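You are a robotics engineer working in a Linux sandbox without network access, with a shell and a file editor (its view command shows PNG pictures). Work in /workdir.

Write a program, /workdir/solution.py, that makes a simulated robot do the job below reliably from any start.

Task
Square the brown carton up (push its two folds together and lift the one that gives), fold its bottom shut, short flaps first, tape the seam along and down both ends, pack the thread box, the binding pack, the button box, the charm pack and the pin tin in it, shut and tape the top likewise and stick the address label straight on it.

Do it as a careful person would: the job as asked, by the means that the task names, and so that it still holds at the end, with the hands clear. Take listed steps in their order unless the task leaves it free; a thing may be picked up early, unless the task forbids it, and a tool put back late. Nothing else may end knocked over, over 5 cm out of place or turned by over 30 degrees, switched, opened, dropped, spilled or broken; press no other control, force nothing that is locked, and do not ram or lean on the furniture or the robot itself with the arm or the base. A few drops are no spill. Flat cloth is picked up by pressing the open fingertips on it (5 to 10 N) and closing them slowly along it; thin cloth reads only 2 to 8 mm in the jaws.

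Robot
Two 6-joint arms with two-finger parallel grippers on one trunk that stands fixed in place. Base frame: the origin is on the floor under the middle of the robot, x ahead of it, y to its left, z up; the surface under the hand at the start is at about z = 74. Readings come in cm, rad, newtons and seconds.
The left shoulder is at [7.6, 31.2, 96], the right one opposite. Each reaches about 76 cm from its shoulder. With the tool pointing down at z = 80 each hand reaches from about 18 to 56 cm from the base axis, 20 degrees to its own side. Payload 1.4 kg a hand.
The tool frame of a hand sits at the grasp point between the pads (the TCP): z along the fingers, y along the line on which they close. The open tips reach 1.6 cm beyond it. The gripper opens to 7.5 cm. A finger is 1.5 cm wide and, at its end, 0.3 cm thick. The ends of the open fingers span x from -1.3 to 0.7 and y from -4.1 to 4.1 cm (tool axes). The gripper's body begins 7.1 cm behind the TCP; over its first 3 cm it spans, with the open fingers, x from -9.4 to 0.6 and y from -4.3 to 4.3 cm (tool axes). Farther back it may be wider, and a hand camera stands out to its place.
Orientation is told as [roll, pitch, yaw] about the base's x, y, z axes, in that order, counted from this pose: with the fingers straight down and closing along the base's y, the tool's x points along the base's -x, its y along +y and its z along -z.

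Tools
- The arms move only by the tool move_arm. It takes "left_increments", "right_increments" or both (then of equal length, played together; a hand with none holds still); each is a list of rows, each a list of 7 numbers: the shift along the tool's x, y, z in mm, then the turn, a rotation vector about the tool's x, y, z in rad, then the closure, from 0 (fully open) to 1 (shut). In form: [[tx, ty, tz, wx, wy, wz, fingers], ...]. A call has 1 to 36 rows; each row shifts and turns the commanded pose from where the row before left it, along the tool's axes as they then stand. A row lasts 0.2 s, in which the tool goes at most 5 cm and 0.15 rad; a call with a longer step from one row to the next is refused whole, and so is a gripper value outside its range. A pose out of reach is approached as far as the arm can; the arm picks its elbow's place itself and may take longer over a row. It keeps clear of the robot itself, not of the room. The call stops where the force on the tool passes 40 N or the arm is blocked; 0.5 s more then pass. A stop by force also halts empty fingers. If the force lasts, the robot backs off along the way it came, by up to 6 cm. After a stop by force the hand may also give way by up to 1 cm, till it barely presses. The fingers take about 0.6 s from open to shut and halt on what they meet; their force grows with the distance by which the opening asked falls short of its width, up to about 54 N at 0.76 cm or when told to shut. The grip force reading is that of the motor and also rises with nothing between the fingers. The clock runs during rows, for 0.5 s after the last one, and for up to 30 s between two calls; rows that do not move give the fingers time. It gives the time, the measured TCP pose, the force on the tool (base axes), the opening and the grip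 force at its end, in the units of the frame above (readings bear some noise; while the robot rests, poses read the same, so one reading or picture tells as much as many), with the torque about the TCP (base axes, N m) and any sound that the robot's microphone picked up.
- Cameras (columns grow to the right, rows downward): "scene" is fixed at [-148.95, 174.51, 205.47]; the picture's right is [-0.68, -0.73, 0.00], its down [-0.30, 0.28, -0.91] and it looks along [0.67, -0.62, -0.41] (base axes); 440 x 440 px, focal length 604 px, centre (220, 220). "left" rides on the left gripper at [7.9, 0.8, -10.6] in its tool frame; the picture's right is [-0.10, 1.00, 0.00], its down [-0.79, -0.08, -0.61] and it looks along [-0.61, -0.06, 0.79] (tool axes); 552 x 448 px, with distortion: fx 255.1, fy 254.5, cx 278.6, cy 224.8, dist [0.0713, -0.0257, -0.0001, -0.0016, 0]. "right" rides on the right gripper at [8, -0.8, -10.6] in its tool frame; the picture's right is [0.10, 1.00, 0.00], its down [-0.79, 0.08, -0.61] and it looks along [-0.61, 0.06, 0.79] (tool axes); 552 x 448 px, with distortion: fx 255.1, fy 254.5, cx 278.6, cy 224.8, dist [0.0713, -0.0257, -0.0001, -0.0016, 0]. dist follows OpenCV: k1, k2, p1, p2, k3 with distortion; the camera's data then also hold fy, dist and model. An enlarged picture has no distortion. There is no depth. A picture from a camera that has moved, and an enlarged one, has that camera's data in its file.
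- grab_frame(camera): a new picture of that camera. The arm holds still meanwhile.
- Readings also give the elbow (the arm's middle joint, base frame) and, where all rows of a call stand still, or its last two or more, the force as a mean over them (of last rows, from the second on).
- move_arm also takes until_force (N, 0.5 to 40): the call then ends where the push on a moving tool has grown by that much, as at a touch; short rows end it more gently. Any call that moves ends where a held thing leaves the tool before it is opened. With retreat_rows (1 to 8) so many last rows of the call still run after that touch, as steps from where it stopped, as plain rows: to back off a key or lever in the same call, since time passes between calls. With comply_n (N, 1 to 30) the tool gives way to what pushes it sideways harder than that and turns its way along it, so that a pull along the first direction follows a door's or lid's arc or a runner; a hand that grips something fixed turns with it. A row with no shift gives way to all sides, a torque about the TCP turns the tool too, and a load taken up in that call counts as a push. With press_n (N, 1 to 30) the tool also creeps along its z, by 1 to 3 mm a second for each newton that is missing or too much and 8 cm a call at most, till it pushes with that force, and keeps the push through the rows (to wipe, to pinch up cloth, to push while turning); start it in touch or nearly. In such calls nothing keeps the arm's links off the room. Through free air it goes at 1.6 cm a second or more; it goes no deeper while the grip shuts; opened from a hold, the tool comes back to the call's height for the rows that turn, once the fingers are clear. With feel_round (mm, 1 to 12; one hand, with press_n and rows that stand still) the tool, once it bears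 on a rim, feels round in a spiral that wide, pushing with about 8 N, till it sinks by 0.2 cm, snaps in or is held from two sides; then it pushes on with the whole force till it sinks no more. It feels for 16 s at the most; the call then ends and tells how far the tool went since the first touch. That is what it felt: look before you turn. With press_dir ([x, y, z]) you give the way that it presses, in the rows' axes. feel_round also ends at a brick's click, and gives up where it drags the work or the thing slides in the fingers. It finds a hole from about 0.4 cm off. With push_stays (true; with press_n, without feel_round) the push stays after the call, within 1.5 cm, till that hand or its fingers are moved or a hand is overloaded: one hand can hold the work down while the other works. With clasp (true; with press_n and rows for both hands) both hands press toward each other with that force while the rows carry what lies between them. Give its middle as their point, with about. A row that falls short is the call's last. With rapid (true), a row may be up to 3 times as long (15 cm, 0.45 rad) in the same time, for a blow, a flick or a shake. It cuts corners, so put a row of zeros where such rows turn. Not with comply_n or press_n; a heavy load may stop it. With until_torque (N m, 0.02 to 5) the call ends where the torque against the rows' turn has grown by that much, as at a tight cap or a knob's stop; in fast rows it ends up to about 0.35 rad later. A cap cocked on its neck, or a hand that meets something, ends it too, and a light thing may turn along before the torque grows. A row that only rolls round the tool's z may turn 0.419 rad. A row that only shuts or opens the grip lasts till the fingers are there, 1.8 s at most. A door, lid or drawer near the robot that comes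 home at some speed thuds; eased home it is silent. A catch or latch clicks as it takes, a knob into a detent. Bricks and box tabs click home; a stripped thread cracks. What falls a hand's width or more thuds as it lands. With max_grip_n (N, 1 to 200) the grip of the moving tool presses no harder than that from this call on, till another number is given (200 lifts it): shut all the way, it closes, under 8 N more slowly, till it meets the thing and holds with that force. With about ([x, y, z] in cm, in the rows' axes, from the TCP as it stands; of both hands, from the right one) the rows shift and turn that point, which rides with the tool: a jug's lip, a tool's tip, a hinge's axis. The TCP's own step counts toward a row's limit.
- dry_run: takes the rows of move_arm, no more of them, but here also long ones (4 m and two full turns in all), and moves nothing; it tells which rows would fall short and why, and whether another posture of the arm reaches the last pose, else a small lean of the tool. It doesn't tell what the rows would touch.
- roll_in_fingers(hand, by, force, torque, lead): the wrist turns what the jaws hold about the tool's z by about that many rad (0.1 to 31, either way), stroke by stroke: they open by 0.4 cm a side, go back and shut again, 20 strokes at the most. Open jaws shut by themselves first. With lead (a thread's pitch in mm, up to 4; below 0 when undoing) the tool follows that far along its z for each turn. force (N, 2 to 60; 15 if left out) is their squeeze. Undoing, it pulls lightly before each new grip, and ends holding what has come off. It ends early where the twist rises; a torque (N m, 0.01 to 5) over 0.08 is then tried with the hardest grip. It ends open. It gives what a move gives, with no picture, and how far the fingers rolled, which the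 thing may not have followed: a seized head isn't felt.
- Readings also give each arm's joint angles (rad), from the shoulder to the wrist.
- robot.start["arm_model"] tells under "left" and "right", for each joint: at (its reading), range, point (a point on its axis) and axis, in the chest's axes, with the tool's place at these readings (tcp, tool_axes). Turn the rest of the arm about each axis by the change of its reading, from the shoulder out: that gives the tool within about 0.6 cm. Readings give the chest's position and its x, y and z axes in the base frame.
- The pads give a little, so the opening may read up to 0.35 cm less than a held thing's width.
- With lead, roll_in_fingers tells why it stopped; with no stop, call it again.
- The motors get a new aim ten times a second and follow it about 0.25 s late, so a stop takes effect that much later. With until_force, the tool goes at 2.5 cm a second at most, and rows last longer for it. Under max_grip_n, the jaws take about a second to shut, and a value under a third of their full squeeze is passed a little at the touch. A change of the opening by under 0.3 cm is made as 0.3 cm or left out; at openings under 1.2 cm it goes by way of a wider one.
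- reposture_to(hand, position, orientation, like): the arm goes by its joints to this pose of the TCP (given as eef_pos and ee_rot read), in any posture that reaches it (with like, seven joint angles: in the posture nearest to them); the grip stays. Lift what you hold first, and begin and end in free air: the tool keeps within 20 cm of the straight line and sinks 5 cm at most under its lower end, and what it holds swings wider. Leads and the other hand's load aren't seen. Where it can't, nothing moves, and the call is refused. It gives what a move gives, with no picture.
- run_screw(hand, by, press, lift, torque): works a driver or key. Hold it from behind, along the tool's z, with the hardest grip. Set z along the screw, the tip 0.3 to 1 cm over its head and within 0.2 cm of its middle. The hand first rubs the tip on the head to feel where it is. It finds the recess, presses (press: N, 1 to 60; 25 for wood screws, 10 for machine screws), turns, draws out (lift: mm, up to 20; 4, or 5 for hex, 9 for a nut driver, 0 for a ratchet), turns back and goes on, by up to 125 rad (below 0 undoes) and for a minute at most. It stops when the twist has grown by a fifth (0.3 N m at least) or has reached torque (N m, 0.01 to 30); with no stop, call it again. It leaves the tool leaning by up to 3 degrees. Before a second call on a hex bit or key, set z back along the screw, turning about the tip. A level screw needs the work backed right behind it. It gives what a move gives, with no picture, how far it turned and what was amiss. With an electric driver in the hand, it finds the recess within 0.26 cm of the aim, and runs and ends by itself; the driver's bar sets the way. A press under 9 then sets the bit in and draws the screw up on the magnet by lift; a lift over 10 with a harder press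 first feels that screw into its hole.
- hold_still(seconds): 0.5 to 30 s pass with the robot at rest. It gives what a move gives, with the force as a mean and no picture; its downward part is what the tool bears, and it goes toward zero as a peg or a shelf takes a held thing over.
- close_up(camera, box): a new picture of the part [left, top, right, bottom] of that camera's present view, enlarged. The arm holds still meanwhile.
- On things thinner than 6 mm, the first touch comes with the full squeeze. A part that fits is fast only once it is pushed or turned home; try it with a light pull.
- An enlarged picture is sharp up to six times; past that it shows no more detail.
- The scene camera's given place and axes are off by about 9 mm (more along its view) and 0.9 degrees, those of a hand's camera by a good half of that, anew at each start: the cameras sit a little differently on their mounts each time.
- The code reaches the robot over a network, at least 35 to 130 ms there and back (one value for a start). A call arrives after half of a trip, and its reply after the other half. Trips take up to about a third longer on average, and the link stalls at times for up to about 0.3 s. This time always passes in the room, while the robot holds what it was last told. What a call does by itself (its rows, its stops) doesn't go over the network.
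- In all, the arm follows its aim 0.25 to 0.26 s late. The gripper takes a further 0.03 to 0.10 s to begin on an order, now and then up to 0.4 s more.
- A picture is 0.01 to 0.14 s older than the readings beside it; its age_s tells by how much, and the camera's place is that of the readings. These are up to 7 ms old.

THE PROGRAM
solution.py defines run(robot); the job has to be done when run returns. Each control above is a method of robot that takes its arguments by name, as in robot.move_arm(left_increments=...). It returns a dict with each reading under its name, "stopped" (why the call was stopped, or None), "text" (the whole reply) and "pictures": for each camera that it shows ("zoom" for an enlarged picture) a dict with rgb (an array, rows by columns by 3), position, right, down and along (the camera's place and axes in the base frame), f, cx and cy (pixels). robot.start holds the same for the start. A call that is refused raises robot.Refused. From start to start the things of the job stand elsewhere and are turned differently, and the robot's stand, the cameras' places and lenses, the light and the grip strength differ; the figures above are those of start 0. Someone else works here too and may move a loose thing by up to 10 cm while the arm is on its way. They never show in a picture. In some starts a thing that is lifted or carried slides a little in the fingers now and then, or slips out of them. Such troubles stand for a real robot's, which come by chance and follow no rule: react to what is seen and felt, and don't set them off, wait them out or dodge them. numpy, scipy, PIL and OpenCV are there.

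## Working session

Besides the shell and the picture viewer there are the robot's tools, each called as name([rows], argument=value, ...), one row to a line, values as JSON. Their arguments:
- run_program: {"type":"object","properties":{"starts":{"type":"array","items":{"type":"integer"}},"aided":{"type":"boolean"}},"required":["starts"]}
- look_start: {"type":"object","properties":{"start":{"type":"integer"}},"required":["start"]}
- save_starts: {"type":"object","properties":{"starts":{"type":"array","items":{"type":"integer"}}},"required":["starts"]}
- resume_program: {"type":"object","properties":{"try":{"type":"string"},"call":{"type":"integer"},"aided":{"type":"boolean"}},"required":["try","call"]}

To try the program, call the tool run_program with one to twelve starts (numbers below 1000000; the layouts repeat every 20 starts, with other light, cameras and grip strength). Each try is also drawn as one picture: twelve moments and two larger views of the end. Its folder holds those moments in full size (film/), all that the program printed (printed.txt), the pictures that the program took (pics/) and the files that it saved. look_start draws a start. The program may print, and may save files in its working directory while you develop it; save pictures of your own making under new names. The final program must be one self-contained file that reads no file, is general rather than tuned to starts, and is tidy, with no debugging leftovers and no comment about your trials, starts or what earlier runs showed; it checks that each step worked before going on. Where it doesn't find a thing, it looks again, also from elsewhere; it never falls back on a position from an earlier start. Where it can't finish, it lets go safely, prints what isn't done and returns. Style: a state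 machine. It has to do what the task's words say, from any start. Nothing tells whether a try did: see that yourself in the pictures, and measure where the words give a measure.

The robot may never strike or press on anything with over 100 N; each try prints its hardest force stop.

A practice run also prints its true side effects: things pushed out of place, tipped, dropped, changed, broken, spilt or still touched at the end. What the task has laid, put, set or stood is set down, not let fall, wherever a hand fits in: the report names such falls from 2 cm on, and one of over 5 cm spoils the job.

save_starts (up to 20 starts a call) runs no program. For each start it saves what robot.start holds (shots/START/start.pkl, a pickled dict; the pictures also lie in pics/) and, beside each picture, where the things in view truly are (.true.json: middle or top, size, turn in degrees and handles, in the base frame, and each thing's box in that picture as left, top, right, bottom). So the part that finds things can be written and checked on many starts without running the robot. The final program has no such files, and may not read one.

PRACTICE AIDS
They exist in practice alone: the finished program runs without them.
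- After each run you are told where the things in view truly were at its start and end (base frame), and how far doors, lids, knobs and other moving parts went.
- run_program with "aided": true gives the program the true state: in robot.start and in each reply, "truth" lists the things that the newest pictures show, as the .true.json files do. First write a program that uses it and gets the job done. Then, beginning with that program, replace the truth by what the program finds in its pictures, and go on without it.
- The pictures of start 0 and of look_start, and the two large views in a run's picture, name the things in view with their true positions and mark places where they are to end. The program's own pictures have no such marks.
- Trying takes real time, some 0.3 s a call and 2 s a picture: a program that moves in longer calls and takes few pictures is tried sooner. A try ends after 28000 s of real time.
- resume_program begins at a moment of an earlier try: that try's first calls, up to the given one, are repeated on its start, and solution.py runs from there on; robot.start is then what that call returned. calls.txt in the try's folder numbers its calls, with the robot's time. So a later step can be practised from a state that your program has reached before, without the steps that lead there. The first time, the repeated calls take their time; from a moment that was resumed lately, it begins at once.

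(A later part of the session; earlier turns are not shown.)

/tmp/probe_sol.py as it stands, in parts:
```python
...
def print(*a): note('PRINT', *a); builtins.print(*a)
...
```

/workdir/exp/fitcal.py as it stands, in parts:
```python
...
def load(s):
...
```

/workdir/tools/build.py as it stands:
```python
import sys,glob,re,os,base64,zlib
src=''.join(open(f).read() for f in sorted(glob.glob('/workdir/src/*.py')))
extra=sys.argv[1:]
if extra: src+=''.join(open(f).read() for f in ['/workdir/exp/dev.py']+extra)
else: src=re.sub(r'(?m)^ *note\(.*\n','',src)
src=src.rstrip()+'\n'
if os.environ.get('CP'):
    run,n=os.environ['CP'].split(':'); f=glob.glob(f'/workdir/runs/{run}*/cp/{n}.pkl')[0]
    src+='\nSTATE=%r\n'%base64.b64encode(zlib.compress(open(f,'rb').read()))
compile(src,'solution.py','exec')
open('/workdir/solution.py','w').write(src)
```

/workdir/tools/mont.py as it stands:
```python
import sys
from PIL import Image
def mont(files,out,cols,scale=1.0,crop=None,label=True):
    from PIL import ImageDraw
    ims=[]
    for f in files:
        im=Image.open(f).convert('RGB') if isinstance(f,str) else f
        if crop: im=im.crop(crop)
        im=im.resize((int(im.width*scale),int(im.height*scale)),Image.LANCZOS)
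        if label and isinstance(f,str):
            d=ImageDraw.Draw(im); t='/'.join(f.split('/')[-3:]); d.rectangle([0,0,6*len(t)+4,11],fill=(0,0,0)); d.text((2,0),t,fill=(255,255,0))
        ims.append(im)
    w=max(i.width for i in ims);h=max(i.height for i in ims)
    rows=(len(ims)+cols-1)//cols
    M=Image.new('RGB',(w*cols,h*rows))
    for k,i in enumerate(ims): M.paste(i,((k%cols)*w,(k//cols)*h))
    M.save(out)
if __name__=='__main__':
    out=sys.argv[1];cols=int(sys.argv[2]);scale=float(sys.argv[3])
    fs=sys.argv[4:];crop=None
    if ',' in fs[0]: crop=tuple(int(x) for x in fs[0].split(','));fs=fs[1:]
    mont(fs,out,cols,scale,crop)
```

```bash
cd /workdir && for s in 104 120; do echo == $s; ls runs/093_start$s/pics | head -4; grep -nE "^ *(32[6-9]|33[0-9]|34[6-9]|35[0-8])\b" runs/093_start$s/calls.txt | cut -c1-150; done; ls runs/093_start104/k | head -50
```

```text
== 104
000_left.json
000_left.png
000_right.json
000_right.png
326:326 619.4 s grab_frame
327:327 623.5 s move_arm
328:328 629.6 s move_arm
329:329 629.6 s grab_frame
330:330 633.2 s move_arm
331:331 633.3 s grab_frame
332:332 634.3 s move_arm
333:333 635.9 s move_arm
334:334 636.8 s move_arm
335:335 638.0 s move_arm
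336:336 640.1 s move_arm
337:337 641.2 s move_arm
338:338 643.2 s move_arm
339:339 646.0 s move_arm
346:346 655.5 s grab_frame
347:347 661.2 s move_arm
348:348 663.4 s move_arm
349:349 663.4 s grab_frame
350:350 668.0 s move_arm
351:351 668.1 s grab_frame
352:352 669.2 s move_arm
353:353 670.8 s move_arm
354:354 673.4 s move_arm
355:355 674.7 s move_arm
356:356 677.5 s move_arm
357:357 681.1 s move_arm
358:358 681.2 s grab_frame
== 120
000_left.json
000_left.png
000_right.json
000_right.png
326:326 640.4 s grab_frame
327:327 645.9 s move_arm
328:328 646.1 s grab_frame
329:329 650.1 s move_arm
330:330 656.2 s move_arm
331:331 656.4 s grab_frame
332:332 660.1 s move_arm
333:333 660.3 s grab_frame
334:334 661.3 s move_arm
335:335 663.0 s move_arm
336:336 667.2 s move_arm
337:337 668.4 s move_arm
338:338 670.1 s move_arm
339:339 671.4 s move_arm
346:346 686.1 s move_arm
347:347 687.8 s move_arm
348:348 687.9 s grab_frame
349:349 688.1 s grab_frame
350:350 694.0 s move_arm
351:351 696.5 s move_arm
352:352 696.6 s grab_frame
353:353 701.7 s move_arm
354:354 701.8 s grab_frame
355:355 703.1 s move_arm
356:356 704.7 s move_arm
357:357 705.8 s move_arm
358:358 708.6 s move_arm
027_carton.pkl
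027_survey.pkl
029_find.pkl
044_carton.pkl
065_carton.pkl
083_carton.pkl
099_carton.pkl
121_carton.pkl
135_carton.pkl
173_carton.pkl
175_find.pkl
255_carton.pkl
259_carton.pkl
274_carton.pkl
290_carton.pkl
293_find.pkl
302_held.pkl
311_carton.pkl
313_inside.pkl
324_carton.pkl
326_inside.pkl
329_find.pkl
342_carton.pkl
346_carton.pkl
349_find.pkl
358_held.pkl
367_carton.pkl
369_inside.pkl
380_carton.pkl
382_inside.pkl
385_find.pkl
395_held.pkl
404_carton.pkl
406_inside.pkl
419_held.pkl
428_carton.pkl
430_inside.pkl
443_held.pkl
452_carton.pkl
454_inside.pkl
458_carton.pkl
472_carton.pkl
494_carton.pkl
533_carton.pkl
535_find.pkl
616_carton.pkl
620_carton.pkl
642_carton.pkl
645_find.pkl
684_carton.pkl
```

```bash
cd /workdir && ls runs/093_start104/pics | grep -E "^(329|331|349|351)"; ls runs/093_start104/pics | wc -l;  ls runs/093_start104/pics | sed -n 1,400p | grep png | tr '\n' ' ' | cut -c1-1500; cat tools/lib.py | head -40; cat src/64_pack.py
```

```text
331_left.json
331_left.png
310
000_left.png 000_right.png 000_scene.png 002_left.png 003_right.png 005_left.png 006_right.png 009_left.png 010_right.png 012_left.png 013_right.png 016_left.png 017_right.png 019_left.png 020_right.png 022_left.png 023_right.png 026_left.png 027_right.png 029_left.png 030_right.png 033_right.png 051_left.png 052_right.png 077_left.png 078_right.png 100_left.png 101_right.png 120_left.png 121_right.png 146_left.png 147_right.png 162_left.png 163_right.png 204_left.png 205_right.png 207_right.png 213_right.png 219_right.png 221_right.png 223_right.png 225_right.png 227_right.png 229_right.png 231_right.png 233_right.png 237_right.png 241_right.png 247_right.png 249_right.png 252_right.png 254_right.png 256_right.png 261_right.png 263_right.png 265_right.png 267_right.png 270_right.png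 272_right.png 274_right.png 293_left.png 294_right.png 297_left.png 298_right.png 313_left.png 314_right.png 331_left.png 332_right.png 335_left.png 337_left.png 345_left.png 353_left.png 354_right.png 356_left.png 367_left.png 368_right.png 370_left.png 374_left.png 376_left.png 386_left.png 387_right.png 390_left.png 391_right.png 395_left.png 397_left.png 404_left.png 413_left.png 414_right.png 416_left.png 426_left.png 427_right.png 429_left.png 433_left.png 435_left.png 443_left.png 452_left.png 453_right.png 455_left.png 458_left.png 460_left.png 468_left.png 477_left.png 478_right.png 480_left.png 483_left.png 485_left.png 494_left.png 502_left.png 503_right.png 505_left.png 508_left.png 5
import glob,pickle,sys,os,time,json
for _f in sorted(glob.glob('/workdir/src/*.py')): exec(compile(open(_f).read(),_f,'exec'))
np.set_printoptions(precision=2,suppress=True,linewidth=220)
def start(s): return pickle.load(open(f'/workdir/shots/{s}/start.pkl','rb'))
def loadview(f):
    v=View.__new__(View); v.__dict__.update(pickle.load(open(f,'rb'))); return v
def ortho(v,x0,x1,y0,y1,z,res=30,grid=1):
    xs=np.arange(x0,x1,1/res); ys=np.arange(y1,y0,-1/res); P=np.stack([*np.meshgrid(xs,ys),np.full((len(ys),len(xs)),z)],-1)
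    uv=v.project(P).astype(np.float32); im=cv2.remap(v.rgb,uv[...,0],uv[...,1],cv2.INTER_CUBIC)[...,::-1].copy()
    for x in np.arange(np.ceil(x0),x1,grid):
        cv2.putText(im,'%g'%x,(int((x-x0)*res)-8,12),0,.35,(0,255,255))
        for y in np.arange(np.ceil(y0),y1,grid): cv2.circle(im,(int(round((x-x0)*res)),int(round((y1-y)*res))),1,(0,255,255),-1)
    for y in np.arange(np.ceil(y0),y1,grid): cv2.putText(im,'%g'%y,(0,int((y1-y)*res)+4),0,.35,(0,255,255))
    return im
def lastrun(): return max(glob.glob('/workdir/runs/*/'),key=os.path.getmtime)
def probe(arm,tool,op=0,blocks=()):
    q,m=arm.solve(tool); S=body(arm,tool,op)
    return f'{arm.name[0]} q{q} m{m:.2f}'+('' if S is None else f' furn {distance_to_blocks(S,FURNITURE):.1f}'+''.join(f' {distance_to_blocks(S,b):.1f}' for b in blocks))
def plane(v,F,u0,u1,w0,w1,res=30,axes=(0,1),off=0):
    us=np.arange(u0,u1,1/res); ws=np.arange(w1,w0,-1/res); U,W=np.meshgrid(us,ws); P=np.full(U.shape+(3,),float(off)); P[...,axes[0]]=U; P[...,axes[1]]=W
    uv=v.project(apply(F,P)).astype(np.float32); im=cv2.remap(v.rgb,uv[...,0],uv[...,1],cv2.INTER_CUBIC)[...,::-1].copy()
    for x in np.arange(np.ceil(u0),u1):
        cv2.putText(im,'%g'%x,(int((x-u0)*res)-8,12),0,.35,(0,255,255))
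        for y in np.arange(np.ceil(w0),w1): cv2.circle(im,(int(round((x-u0)*res)),int(round((w1-y)*res))),1,(255,255,0),-1)
    for y in np.arange(np.ceil(w0),w1): cv2.putText(im,'%g'%y,(0,int((w1-y)*res)+4),0,.35,(0,255,255))
    return im
def kept(f,arms=None):
    d=pickle.load(open(f,'rb')); out=[]
    for e in d['views']:
        v=View.__new__(View); v.__dict__.update(e); v.rgb=cv2.imdecode(v.png,1)
        if arms:
            v.arm=arms[0 if v.side>0 else 1]
            if hasattr(v.arm,'cal'): v.arm.cal.refresh(v)
        out.append(v)
    d['views']=out; return d
def arms_of(run):
    st=pickle.load(open(min(glob.glob(run+'/cp/*.pkl'),key=lambda f:int(os.path.basename(f)[:-4])),'rb')); A=[]
    for d in st['arms']: a=Arm.__new__(Arm); a.__dict__.update(d); A.append(a)
    return A,st['mat']



# ---------------------------------------------------------------- packing

FLOOR = TABLE + 2 * CARD
OVER_GOODS = 4.8   # height over the floor at which the fingertips clear what is packed
RELEASE_ROLL = 14.0
BOARD_THICKNESS = 0.6
BOARD = Thing("order board", level=TABLE + BOARD_THICKNESS / 2, turns=2,   # on which the goods lie
              colours={"wood": 1.0, "card": 0.3, "white": 0.7, "yellow": 0.5, "red": 0.5, "pink": 0.5, "blue": 0.5,
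                       "green": 0.5},
              shape=[block(np.eye(4), (20, 26, BOARD_THICKNESS))])


def pitch_at(along):
    """The lean with which the hand fits between the short flaps while its fingertips are low down at a place."""
    return np.interp(along, (-8.2, -7.2, -6.45, -5.2, -3.75), (42, 37, 33, 25, 16))


class Good(Thing):
    """One of the things to pack."""

    def __init__(self, name, colours, size, turns, slot, ahead, rear=-np.inf):
        shape = [block(np.eye(4), size, sides=max(turns, 4))]
        super().__init__(name, {**colours, "white": 0.75}, shape, TABLE + size[2] / 2, turns, size[1])
        self.size = size
        self.slot = slot      # where it is set down: x and y in the carton's frame, and height over its floor
        self.ahead = ahead    # how far from its middle the fingertips take it
        self.rear = rear      # how far back it may reach without being in the way
        self.overhang = size[0] / 2 + abs(ahead)
        pitch = pitch_at(slot[0] - ahead)
        self.tips = 0.45 * (1 + np.sin(np.radians(pitch)))   # height of the fingertips over its foot
        self.grip = tool_at((ahead, 0, self.tips - size[2] / 2), hand_axes(0, pitch, 0), FINGERTIP)
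        self.spheres = np.array([(*((np.array(size) / 2 - 1) * (a, b, -1)), 1) for a in (-1, 0, 1) for b in (-1, 1)])


GOODS = (Good("thread box", {"blue": 1}, (9.2, 5.0, 3.1), 2, (-0.2, 3.5, 0), 3.6, -3.5),
         Good("binding pack", {"green": 1, "light green": 1}, (9.5, 4.5, 2.0), 2, (0.0, -3.4, 0), 3.8, -3.5),
         Good("button box", {"yellow": 1}, (6.8, 4.2, 2.6), 2, (-7.4, -3.4, 0), -0.9),
         Good("charm pack", {"pink": 1, "red": 0.6, "yellow": 0.5}, (5.6, 5.6, 2.4), 4, (-1.2, -3.1, 2.0), 2.2),
         Good("pin tin", {"red": 1, "pink": 0.8}, (5.4, 5.4, 2.3), 24, (-7.2, 3.2, 0), -0.3))
INSIDE_LOOK = pose((3.4, 1.2, 12), hand_axes(220, 8, -10))   # in the carton's frame
ENTRY = ((22, 40, -5, 0), (18.5, 34, -5.3, 0), (12.5, 28, -6, 0), (10, 27, -5.9, 0), (7.5, 27, -5.5, 0.3))


def best_grasp(rig, good, frame):
    """The waypoint that takes a thing with most room to spare."""
    hand, options = rig.left, []
    for spin, lean in product(np.arange(good.turns) * 360 / good.turns, (0, 8, -8, 16, -16)):
        tool = frame @ pose(axes=about(Z, spin) @ about(X, lean)) @ good.grip
        tool = shifted(tool, 2.4 * abs(np.sin(np.radians(lean))) * Z)
        reach = min(hand.solve(shifted(tool, rise * Z))[1] for rise in (0, 7))
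        for opening in (JAW, good.width + 1.2) if reach > 0.03 else ():
            room = rig.clearance(hand, shifted(tool, 0.8 * Z), opening, skip=(good.name, BOARD.name), alone=True)
            merit = min(room, 0.8) + 4 * min(reach, 0.25) - 0.03 * abs(lean) - 0.002 * abs(wrap(heading(tool) - 90))
            if room > -0.3:
                options.append((merit + 0.4 * (opening == JAW), Way(tool, opening)))
    if not options:
        raise Trouble("the hand cannot get at the " + good.name)
    return max(options, key=lambda option: option[0])[1]


def take_good(rig, good, grasp):
    hand = rig.left
    rig.go({hand: Way(shifted(grasp.tool, 5 * Z), grasp.opening)})
    rig.insist([{hand: grasp}], most=3, speed=7, rest=1)
    note("grasp", hand.miss(), hand.push)
    if hand.miss()[2] < -0.9:
        raise Trouble("a finger landed on the " + good.name)
    rig.seize(hand, good, 30)
    hand.hold(good, good.grip, carried(inverse(good.grip), good.spheres))
    rig.lift(hand)


def within(carton, good, height, pitch, along, aside, opening=None):
    """A waypoint with the fingertips so high over the carton's floor, a share of the way aside to a thing's slot."""
    axes = carton.frame[:3, :3] @ about(X, RELEASE_ROLL * np.sign(good.slot[1]) * aside) @ hand_axes(180, pitch, 0)
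    point = along, aside * good.slot[1], FLOOR - carton.frame[2, 3] + height
    return touch(carton.frame, point, axes, opening=opening)


def crossing(carton, good):
    """Tool poses beside the carton and over it, so high that a thing clears the flaps even if it swings down."""
    rise = max(good.overhang - 2.5, 0)
    over = within(carton, good, ENTRY[0][0] + rise, ENTRY[0][1] + 2 * rise, *ENTRY[0][2:]).tool
    return [shifted(over, -15 * carton.frame[:3, 1]), over]


def draw_out(rig, carton, good):
    """Lifts the left hand clear of the goods, and threads it out from there."""
    hand = rig.left
    height = apply(hand.goal, FINGERTIP)[2] - FLOOR
    ways = [within(carton, good, *step, None if hand.holding or step is ENTRY[-1] else 3.5)
            for step in ENTRY[::-1] if step[0] > height + 0.5]
    ways += crossing(carton, good)[::-1] if hand.holding else []
    rig.move({hand: [shifted(hand.goal, max(OVER_GOODS - height, 0) * Z)] + ways}, speed=10, spin=25, max_grip_n=30)


def put_good(rig, good, carton):
    """Threads a thing in between the flaps and, unless it has tilted in the fingers, sets it in its slot.

    A long one first touches down short of the edge of the inner flap, which turns it level if it droops a little.
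    """
    def low(rise, back):
        along = good.slot[0] - good.ahead - back
        rests = good.slot[2] + good.tips + good.width / 2 * np.sin(np.radians(RELEASE_ROLL))
        return within(carton, good, rests + rise, pitch_at(along), along, 1)

    hand, entry = rig.left, [within(carton, good, *step) for step in ENTRY]
    beside, over = crossing(carton, good)
    rig.go({hand: beside})
    rig.move({hand: [over] + entry[:3]}, speed=12, spin=30)
    slide = good.in_hand(rig.look(hand), good.grip)
    if good.overhang * np.radians(abs(slide[3])) > 1.3:
        hand.allow_for_slide(slid(good.grip, slide))
        raise Trouble("the %s has tilted in the fingers" % good.name)
    steps = ((3.6, 1.6), (0.9, 1.6), (1.5, 0), (0, 0)) if good.ahead > 3 else ((3.6 - good.slot[2], 0), (0, 0))
    rig.move({hand: entry[3:] + [low(*steps[0])]}, speed=8, spin=25, rest=1)
    rig.move({hand: [low(*step) for step in steps[1:]]}, speed=4, spin=25, rest=2, max_grip_n=10)
    note("down", hand.miss(), hand.opening)
    hand.hold(None)
    rig.grip({hand: good.width + 0.9})
    draw_out(rig, carton, good)


def shove_good(rig, good, carton):
    """Pushes a long thing on from behind, which makes room for a short one."""
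    def behind(rise, along, aside=1.0):
        return within(carton, good, good.size[2] - 1.2 + rise, pitch_at(along), along, aside)

    hand, entry = rig.left, [within(carton, good, *step, 2) for step in ENTRY]
    rig.go({hand: entry[0]})
    rig.move({hand: entry[1:] + [behind(2.8, -6, 0.9), behind(2.4, -8, 0.9)]}, speed=8, spin=25, rest=1)
    rig.move({hand: behind(0, -8)}, speed=5)
    rig.move({hand: [behind(0, -6), behind(0, -3.8)]}, speed=4, rest=1)
    draw_out(rig, carton, good)


def patch_inside(view, good, carton):
    """The places (x, y in the carton's frame, 16 to a square cm) where a view shows a thing's colour in the carton."""
    level = FLOOR - carton.frame[2, 3] + good.slot[2] + good.size[2]
    places = np.array(list(product(np.arange(-11, 11.1, 0.25), np.arange(-7.5, 7.6, 0.25), [level])))
    points = apply(carton.frame, places)
    votes = Sight([view], dict([*good.colours.items()][:1])).votes(points)[0]
    return places[(votes > 0) & ~hidden(view.eye, points, carton.blocks()), :2]
```

```bash
cd /workdir && python3 - <<'EOF'
import pickle
for s,fs in ((104,('329_find','349_find','358_held')),(120,('331_find','352_find','362_held'))):
    for f in fs:
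        try: d=pickle.load(open(f'runs/093_start{s}/k/{f}.pkl','rb'))
        except Exception as e: print(e); continue
        t=d['views'][0]['truth']
        print(s,f,{k:(v['centre'],v['yaw']) for k,v in t.items() if k in('binding pack','button box')})
EOF
ls runs/093_start104/pics | grep png | sed -n 66,84p | tr '\n' ' '; python3 tools/mont.py v/a.png 3 0.8 runs/093_start104/pics/{370,374,376,390,395,397}_left.png
```

```text
104 329_find {'binding pack': ([47.0, 25.0, 75.6], -90.0), 'button box': ([38.0, 26.0, 75.9], -90.0)}
104 349_find {'binding pack': ([52.5, 22.8, 75.6], -99.0), 'button box': ([38.0, 26.0, 75.9], -90.0)}
104 358_held {'binding pack': ([44.8, -8.7, 86.7], -31.0), 'button box': ([38.0, 26.0, 75.9], -90.0)}
120 331_find {'binding pack': ([49.4, 24.6, 75.6], -103.0), 'button box': ([40.9, 27.7, 75.9], -103.0)}
120 352_find {'binding pack': ([55.3, 21.8, 75.6], -102.0), 'button box': ([40.9, 27.7, 75.9], -103.0)}
120 362_held {'binding pack': ([44.3, -7.8, 87.2], -30.0), 'button box': ([40.9, 27.7, 75.9], -103.0)}
314_right.png 331_left.png 332_right.png 335_left.png 337_left.png 345_left.png 353_left.png 354_right.png 356_left.png 367_left.png 368_right.png 370_left.png 374_left.png 376_left.png 386_left.png 387_right.png 390_left.png 391_right.png 395_left.png 
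```

View /workdir/v/a.png

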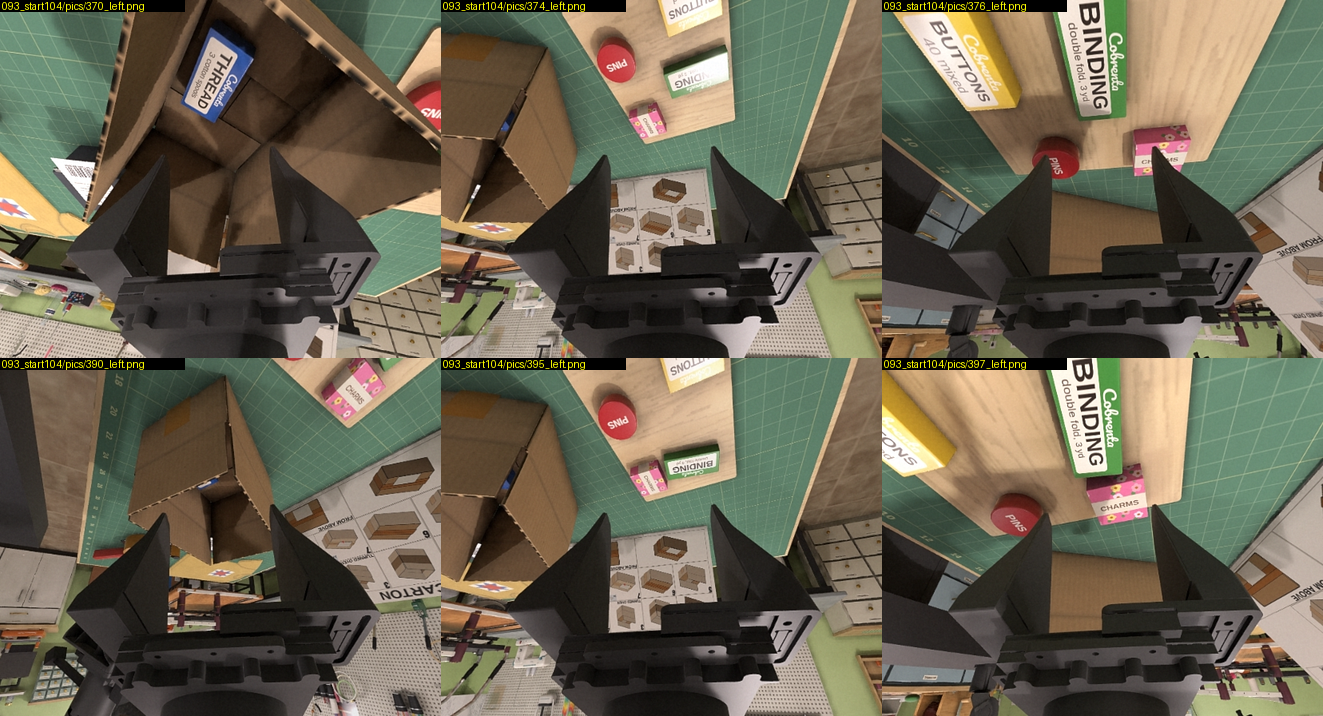

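```bash
cd /workdir && cp -r src /tmp/src_093 && python3 tools/build.py && wc solution.py && awk 'length>120{print FILENAME": "FNR}' solution.py; grep -nE "note\(|truth|DEV|DRY|open\(|pickle|import " solution.py; sed -n 1,330p solution.py
```

```text
  2372  14731 119689 solution.py
6:import re
7:from collections import Counter, namedtuple
8:from dataclasses import dataclass
9:from functools import cached_property, lru_cache
10:from itertools import product
12:import cv2
13:import numpy as np
14:from scipy import ndimage
15:from scipy.optimize import least_squares
16:from scipy.spatial.distance import cdist
17:from scipy.spatial.transform import Rotation
2151:        if self.shorts_open():
2155:    def shorts_open(self):
2164:        return SHORTS_PLACE if self.part == BOTTOM and self.shorts_open() else TAPING_PLACE
"""Squares up a flat carton, tapes its bottom, packs it, tapes its top and labels it.

Lengths are in cm, forces in N, angles in degrees where a name says so and else in rad.
Poses are 4 x 4 matrices in the base frame.
"""
import re
from collections import Counter, namedtuple
from dataclasses import dataclass
from functools import cached_property, lru_cache
from itertools import product

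import cv2
import numpy as np
from scipy import ndimage
from scipy.optimize import least_squares
from scipy.spatial.distance import cdist
from scipy.spatial.transform import Rotation

TABLE = 74.0                       # height of the mat
SQUARE = 2.54                      # side of a square of the mat's grid
X, Y, Z = np.eye(3)
DOWN = np.diag([-1.0, 1.0, -1.0])  # tool axes with the fingers straight down
JAW = 7.5                          # widest opening
TIP = 1.6                          # how far the fingertips reach beyond the TCP
FINGERTIP = np.array([-0.3, 0.0, TIP])
PAD = np.array([-0.3, 0.0, 0.8])   # about which a thing turns if it slides in the fingers


class Trouble(Exception):
    """A step did not come out as it should."""


# ---------------------------------------------------------------- geometry

def unit(v):
    v = np.asarray(v, float)
    return v / np.linalg.norm(v, axis=-1, keepdims=True)


def turn(vector):
    """Rotation matrix of a rotation vector."""
    return cv2.Rodrigues(np.asarray(vector, float))[0]


def turn_vector(matrix):
    return Rotation.from_matrix(matrix).as_rotvec()


def about(axis, degrees):
    return turn(np.asarray(axis, float) * np.radians(degrees))


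def pose(position=(0, 0, 0), axes=np.eye(3)):
    matrix = np.eye(4)
    matrix[:3, :3] = axes
    matrix[:3, 3] = position
    return matrix


def inverse(matrix):
    return pose(-matrix[:3, :3].T @ matrix[:3, 3], matrix[:3, :3].T)


def apply(matrix, points):
    return np.asarray(points, float) @ matrix[:3, :3].T + matrix[:3, 3]


def shifted(matrix, offset):
    return pose(matrix[:3, 3] + offset, matrix[:3, :3])


def mix(a, b, share):
    return np.asarray(a, float) * (1 - share) + np.asarray(b, float) * share


def between(a, b, share, point=(0, 0, 0)):
    """The pose that lies a share of the way from a to b, if one of its points goes straight."""
    rotation = a[:3, :3] @ turn(share * turn_vector(a[:3, :3].T @ b[:3, :3]))
    return tool_at(mix(apply(a, point), apply(b, point), share), rotation, point)


def gap(a, b):
    """Distance and angle between two poses."""
    return (np.linalg.norm(a[:3, 3] - b[:3, 3]),
            np.linalg.norm(turn_vector(a[:3, :3].T @ b[:3, :3])))


def flat_pose(x, y, z, yaw):
    return pose((x, y, z), about(Z, yaw))


def heading(matrix):
    """Direction of a pose's x axis in degrees."""
    return np.degrees(np.arctan2(matrix[1, 0], matrix[0, 0]))


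def wrap(value, period=360.0):
    return (value + period / 2) % period - period / 2


def hand_axes(yaw=0.0, pitch=0.0, roll=0.0):
    """Fingers down, leant to the left by roll and forward by pitch, then turned by yaw."""
    return about(Z, yaw) @ about(Y, -pitch) @ about(X, roll) @ DOWN


def tool_at(point, axes, tool_point=(0, 0, 0)):
    """The tool pose that brings a point of the tool to a point of the room."""
    return pose(np.asarray(point, float) - axes @ np.asarray(tool_point, float), axes)


def nearest_rotation(matrix):
    u, _, vt = np.linalg.svd(matrix)
    return u @ vt


# ---------------------------------------------------------------- one arm

JOINTS = [0, 1, 3, 4, 5, 6]                                 # the readings that are real joints
STIFFNESS = np.array([80.0, 80.0, 80.0, 10.0, 10.0, 10.0])  # of the motors, N m / rad
FLEX = np.radians([0.0, 0.05, 0.1, 0.35, 0.5, 0.0])         # bending that no reading shows, per N m
GRIP_FLEX = np.radians([0.0, 0.0, 0.0, 0.0, 0.0, 1.5])      # and that of the fingers under a load
LINK_MASS = np.array([0.3, 1.3, 0.9, 0.4, 0.4, 0.65])
UPPER_ARM, FOREARM, FOREARM_KINK, WRIST = 26.4, 25.22, 0.2402, 7.39
LEAST_BEND = 0.25                                           # keeps the elbow short of straight
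WRIST_TO_TCP = np.array([4.4, 0.0, 16.66])
SEAT_LEAN = np.radians([0.0, -1.0, 0.0])                    # of an arm's seat on the stand


class Arm:
    """Kinematics of one arm, with the errors of its joint readings, its camera's mount and its seat.

    read and command are in the robot's own coordinates; all other poses are true ones.
    """

    def __init__(self, name, start):
        model = start["arm_model"][name]
        chest = np.array(start["chest position"], float)
        self.name = name
        self.side = 1 if name == "left" else -1
        self.home_angles = np.array(model["at"])[JOINTS]
        self.limits = np.array(model["range"])[JOINTS]
        self.limits[2, 0] = FOREARM_KINK + LEAST_BEND
        self.points = np.array(model["point"])[JOINTS] + chest
        self.axes = unit(np.array(model["axis"])[JOINTS])
        self.home = pose(np.array(model["tcp"]) + chest, nearest_rotation(np.array(model["tool_axes"]).T))
        self.base = np.array([*self.points[0, :2], self.points[1, 2]])
        self.adjust(np.zeros(18))
        self.mat_colour = None
        self.hold(None)
        self.push, self.point = np.zeros(3), FINGERTIP
        self.take(start)
        self.command, self.sure = self.read, True
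        self.goal = self.now()
        self.closure = float(np.clip(1 - self.opening / JAW, 0, 1))

    def adjust(self, errors):
        self.errors, self.offsets, self.mount = errors, errors[:6], errors[6:12]
        self.seat = tool_at(self.base + errors[15:], turn(SEAT_LEAN + errors[12:15]), self.base)

    def hold(self, thing, grip=np.eye(4), cargo=np.zeros((0, 4)), load=None):
        """Notes what the hand carries and the tool's pose in its frame; spheres that cover it, and its weight
        and centre, are given in the tool's frame."""
        self.holding, self.gripped, self.grip, self.cargo, self.load = thing, grip, grip, cargo, load
        self.flex = FLEX + (GRIP_FLEX if load else 0)

    def allow_for_slide(self, grip):
        """Notes that the tool has come to another pose in the held thing's frame than it was gripped with."""
        change = inverse(grip) @ self.grip
        self.grip, self.cargo = grip, carried(change, self.cargo)
        self.load = self.load and (self.load[0], apply(change, self.load[1]))

    def has_lost(self):
        return self.holding is not None and self.opening < self.holding.width - 0.7

    def take(self, reply):
        name = self.name
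        self.angles = np.array(reply[name + "_joint angles"])[JOINTS]
        axes = Rotation.from_euler("xyz", reply[name + "_ee_rot"]).as_matrix() @ DOWN
        self.read = pose(reply[name + "_eef_pos"], axes)
        self.opening = reply[name + "_opening"]

    def chain(self, angles):
        """Tool pose, and a point and the direction of each joint's axis."""
        moved = self.seat
        points, axes = [], []
        for point, axis, change in zip(self.points, self.axes, angles - self.home_angles):
            points.append(apply(moved, point))
            axes.append(moved[:3, :3] @ axis)
            rotation = turn(axis * change)
            moved = moved @ pose(point - rotation @ point, rotation)
        return moved @ self.home, np.array(points), np.array(axes)

    def solve(self, tool):
        """Joint angles for a tool pose, and their least distance from a limit (below 0: out of reach)."""
        tool = inverse(self.seat) @ tool
        wrist = apply(tool, -WRIST_TO_TCP) - self.base
        azimuth = np.arctan2(wrist[1], wrist[0])
        axes = turn(-azimuth * Z) @ tool[:3, :3]
        lean = np.arcsin(np.clip(axes[1, 2], -1, 1))
        dip = wrap(np.arctan2(axes[0, 2], axes[2, 2]) - 2.4, 2 * np.pi) + 2.4
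        out = np.hypot(wrist[0], wrist[1]) - 2.0 - WRIST * np.sin(dip)
        up = wrist[2] - WRIST * np.cos(dip)
        cosine = (out ** 2 + up ** 2 - UPPER_ARM ** 2 - FOREARM ** 2) / (2 * UPPER_ARM * FOREARM)
        bend = np.arccos(np.clip(cosine, -1, np.cos(LEAST_BEND)))
        shoulder = np.arctan2(out, up) - np.arctan2(FOREARM * np.sin(bend), UPPER_ARM + FOREARM * np.cos(bend))
        elbow = bend + FOREARM_KINK
        rest = (turn((dip - np.pi) * Y) @ turn(lean * X) @ DOWN).T @ axes
        angles = np.array([-self.side * azimuth, shoulder, elbow, dip - shoulder - elbow,
                           np.pi / 2 + self.side * lean, -self.side * np.arctan2(rest[1, 0], rest[0, 0])])
        angles[2] -= max(cosine - np.cos(LEAST_BEND), 0) / np.sin(LEAST_BEND)
        read = angles - self.offsets
        return angles, min(np.min(read - self.limits[:, 0]), np.min(self.limits[:, 1] - read))

    def within(self, angles, margin):
        """The nearest true joint angles whose readings keep a margin from their limits."""
        return np.clip(angles - self.offsets, *(self.limits + (margin, -margin)).T) + self.offsets

    @staticmethod
    def torques(points, axes, at, force):
        return np.einsum("ij,ij->i", axes, np.cross(at - points, force)) / 100

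    def load_torques(self, tool, points, axes):
        if self.load is None:
            return np.zeros(6)
        weight, centre = self.load
        return self.torques(points, axes, apply(tool, centre), -weight * Z)

    def sag(self, tool, points, axes):
        """How far each joint bends under the arm's own weight and its load."""
        centres = [points[0], points[1:3].mean(0), points[2:4].mean(0), points[4], points[5],
                   apply(tool, (-4, 0, -8))]
        total = self.load_torques(tool, points, axes)
        for link, (mass, centre) in enumerate(zip(LINK_MASS, centres)):
            total[:link + 1] += self.torques(points, axes, centre, -9.81 * mass * Z)[:link + 1]
        return self.flex * total

    def changed(self, tool, angles, change):
        """The tool pose after a small change of the joint angles."""
        return self.chain(angles + change)[0] @ inverse(self.chain(angles)[0]) @ tool

    def now(self):
        """Where the tool truly is."""
        tool, points, axes = self.chain(self.angles)
        pushing = self.torques(points, axes, apply(tool, self.point), self.push)
        bent = self.sag(tool, points, axes) - self.flex * pushing / 2
        return self.changed(self.seat @ self.read, self.angles, self.offsets + bent)

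    def effort(self, shift):
        """The further push that would shift the working point so."""
        tool, points, axes = self.chain(self.angles)
        levers = np.cross(axes, apply(tool, self.point) - points)
        give = levers.T @ (levers * (1 / STIFFNESS + self.flex)[:, None]) / 100
        return np.linalg.solve(give, shift)

    def miss(self):
        return apply(self.goal, self.point) - apply(self.now(), self.point)

    def eased(self, tool, point, margin=0.06):
        """A pose turned about one of its points as little as keeps the joints a margin from their limits."""
        at = apply(tool, point)
        for _ in range(8):
            angles = self.solve(tool)[0]
            excess = self.within(angles, margin) - angles
            bound = np.abs(excess) > 2e-3
            if not bound.any():
                break
            tried = [self.solve(tool_at(at, turn(0.005 * axis) @ tool[:3, :3], point))[0] for axis in (X, Y, Z)]
            step = np.linalg.lstsq((tried - angles).T[bound] / 0.005, excess[bound], rcond=0.02)[0]
            tool = tool_at(at, turn(step / max(1, np.linalg.norm(step) / 0.1)) @ tool[:3, :3], point)
        return tool

    def aim(self, tool, force, point):
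        """The command under which the tool rests at a pose while one of its points pushes with a force."""
        tool = self.eased(tool, point)
        angles, room = self.solve(tool)
        if room < 0:
            raise Trouble("the %s hand cannot reach %s" % (self.name, tool[:3, 3].round(1)))
        reached, points, axes = self.chain(angles)
        pushing = self.torques(points, axes, apply(reached, point), force)
        change = (pushing - self.load_torques(reached, points, axes)) / STIFFNESS
        change += self.flex * pushing - self.sag(reached, points, axes)
        change = self.within(angles + change, 0.015) - self.offsets - angles
        return inverse(self.seat) @ self.changed(tool, angles, change)



# ---------------------------------------------------------------- room to move

def beads(start, end, radius, count):
    """A row of spheres (x, y, z, radius)."""
    return np.c_[np.linspace(start, end, count), np.full(count, radius)]


def carried(matrix, spheres):
    return np.c_[apply(matrix, spheres[:, :3]), spheres[:, 3]]


Block = namedtuple("Block", "frame half sides")


def block(frame, size, centre=(0, 0, 0), sides=4):
    """A box or, with many sides, a drum."""
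    return Block(frame @ pose(centre), np.asarray(size, float) / 2, sides)


@lru_cache(maxsize=None)
def hand_spheres(side, opening):
    rows = [beads((-4.4, 0, -12), (-4.4, 0, -17), 3.1, 3), beads((-1, 0, -13), (6, 0.6 * side, -11), 0.6, 3),
            [(8.9, 0.8 * side, -11.6, 2.1)]]
    rows += [beads((-7.8, y, -8.0), (-1.0, y, -8.0), 1.6, 3) for y in (-2.7, 0, 2.7)]
    rows += [beads((x, y, -6.8), (x, y, -8.6), 0.4, 2) for x in (-9, 0.2) for y in (-3.9, 3.9)]
    for up, front, thickness in ((0.3, -1.2, 0.3), (1.6, -2, 0.55), (3.4, -3.5, 1), (5.2, -5.4, 1.6), (7, -9.4, 2.5)):
        for sign in (-1, 1):
            y = sign * (opening / 2 + thickness - 0.3)
            rows.append(beads((0.3, y, TIP - up), (front + 0.3, y, TIP - up), 0.3, 2 + int(-front / 2.5)))
    return np.vstack(rows)


def body(arm, tool, opening):
    """Spheres that cover an arm and what it carries, or None where it cannot take the pose."""
    angles, room = arm.solve(tool)
    if room < 0.02:
        return None
    outward, across, up = (arm.seat[:3, :3] @ turn(-arm.side * angles[0] * Z)).T
    upper, fore, ahead = (outward * np.sin(dip) + up * np.cos(dip) for dip in np.cumsum(angles[1:4]))
    back = np.cross(ahead, across)
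    base = apply(arm.seat, arm.base)
    elbow = base + 2 * outward + UPPER_ARM * upper
    knuckle = apply(tool, -WRIST_TO_TCP)
    wrist = knuckle - WRIST * ahead
```

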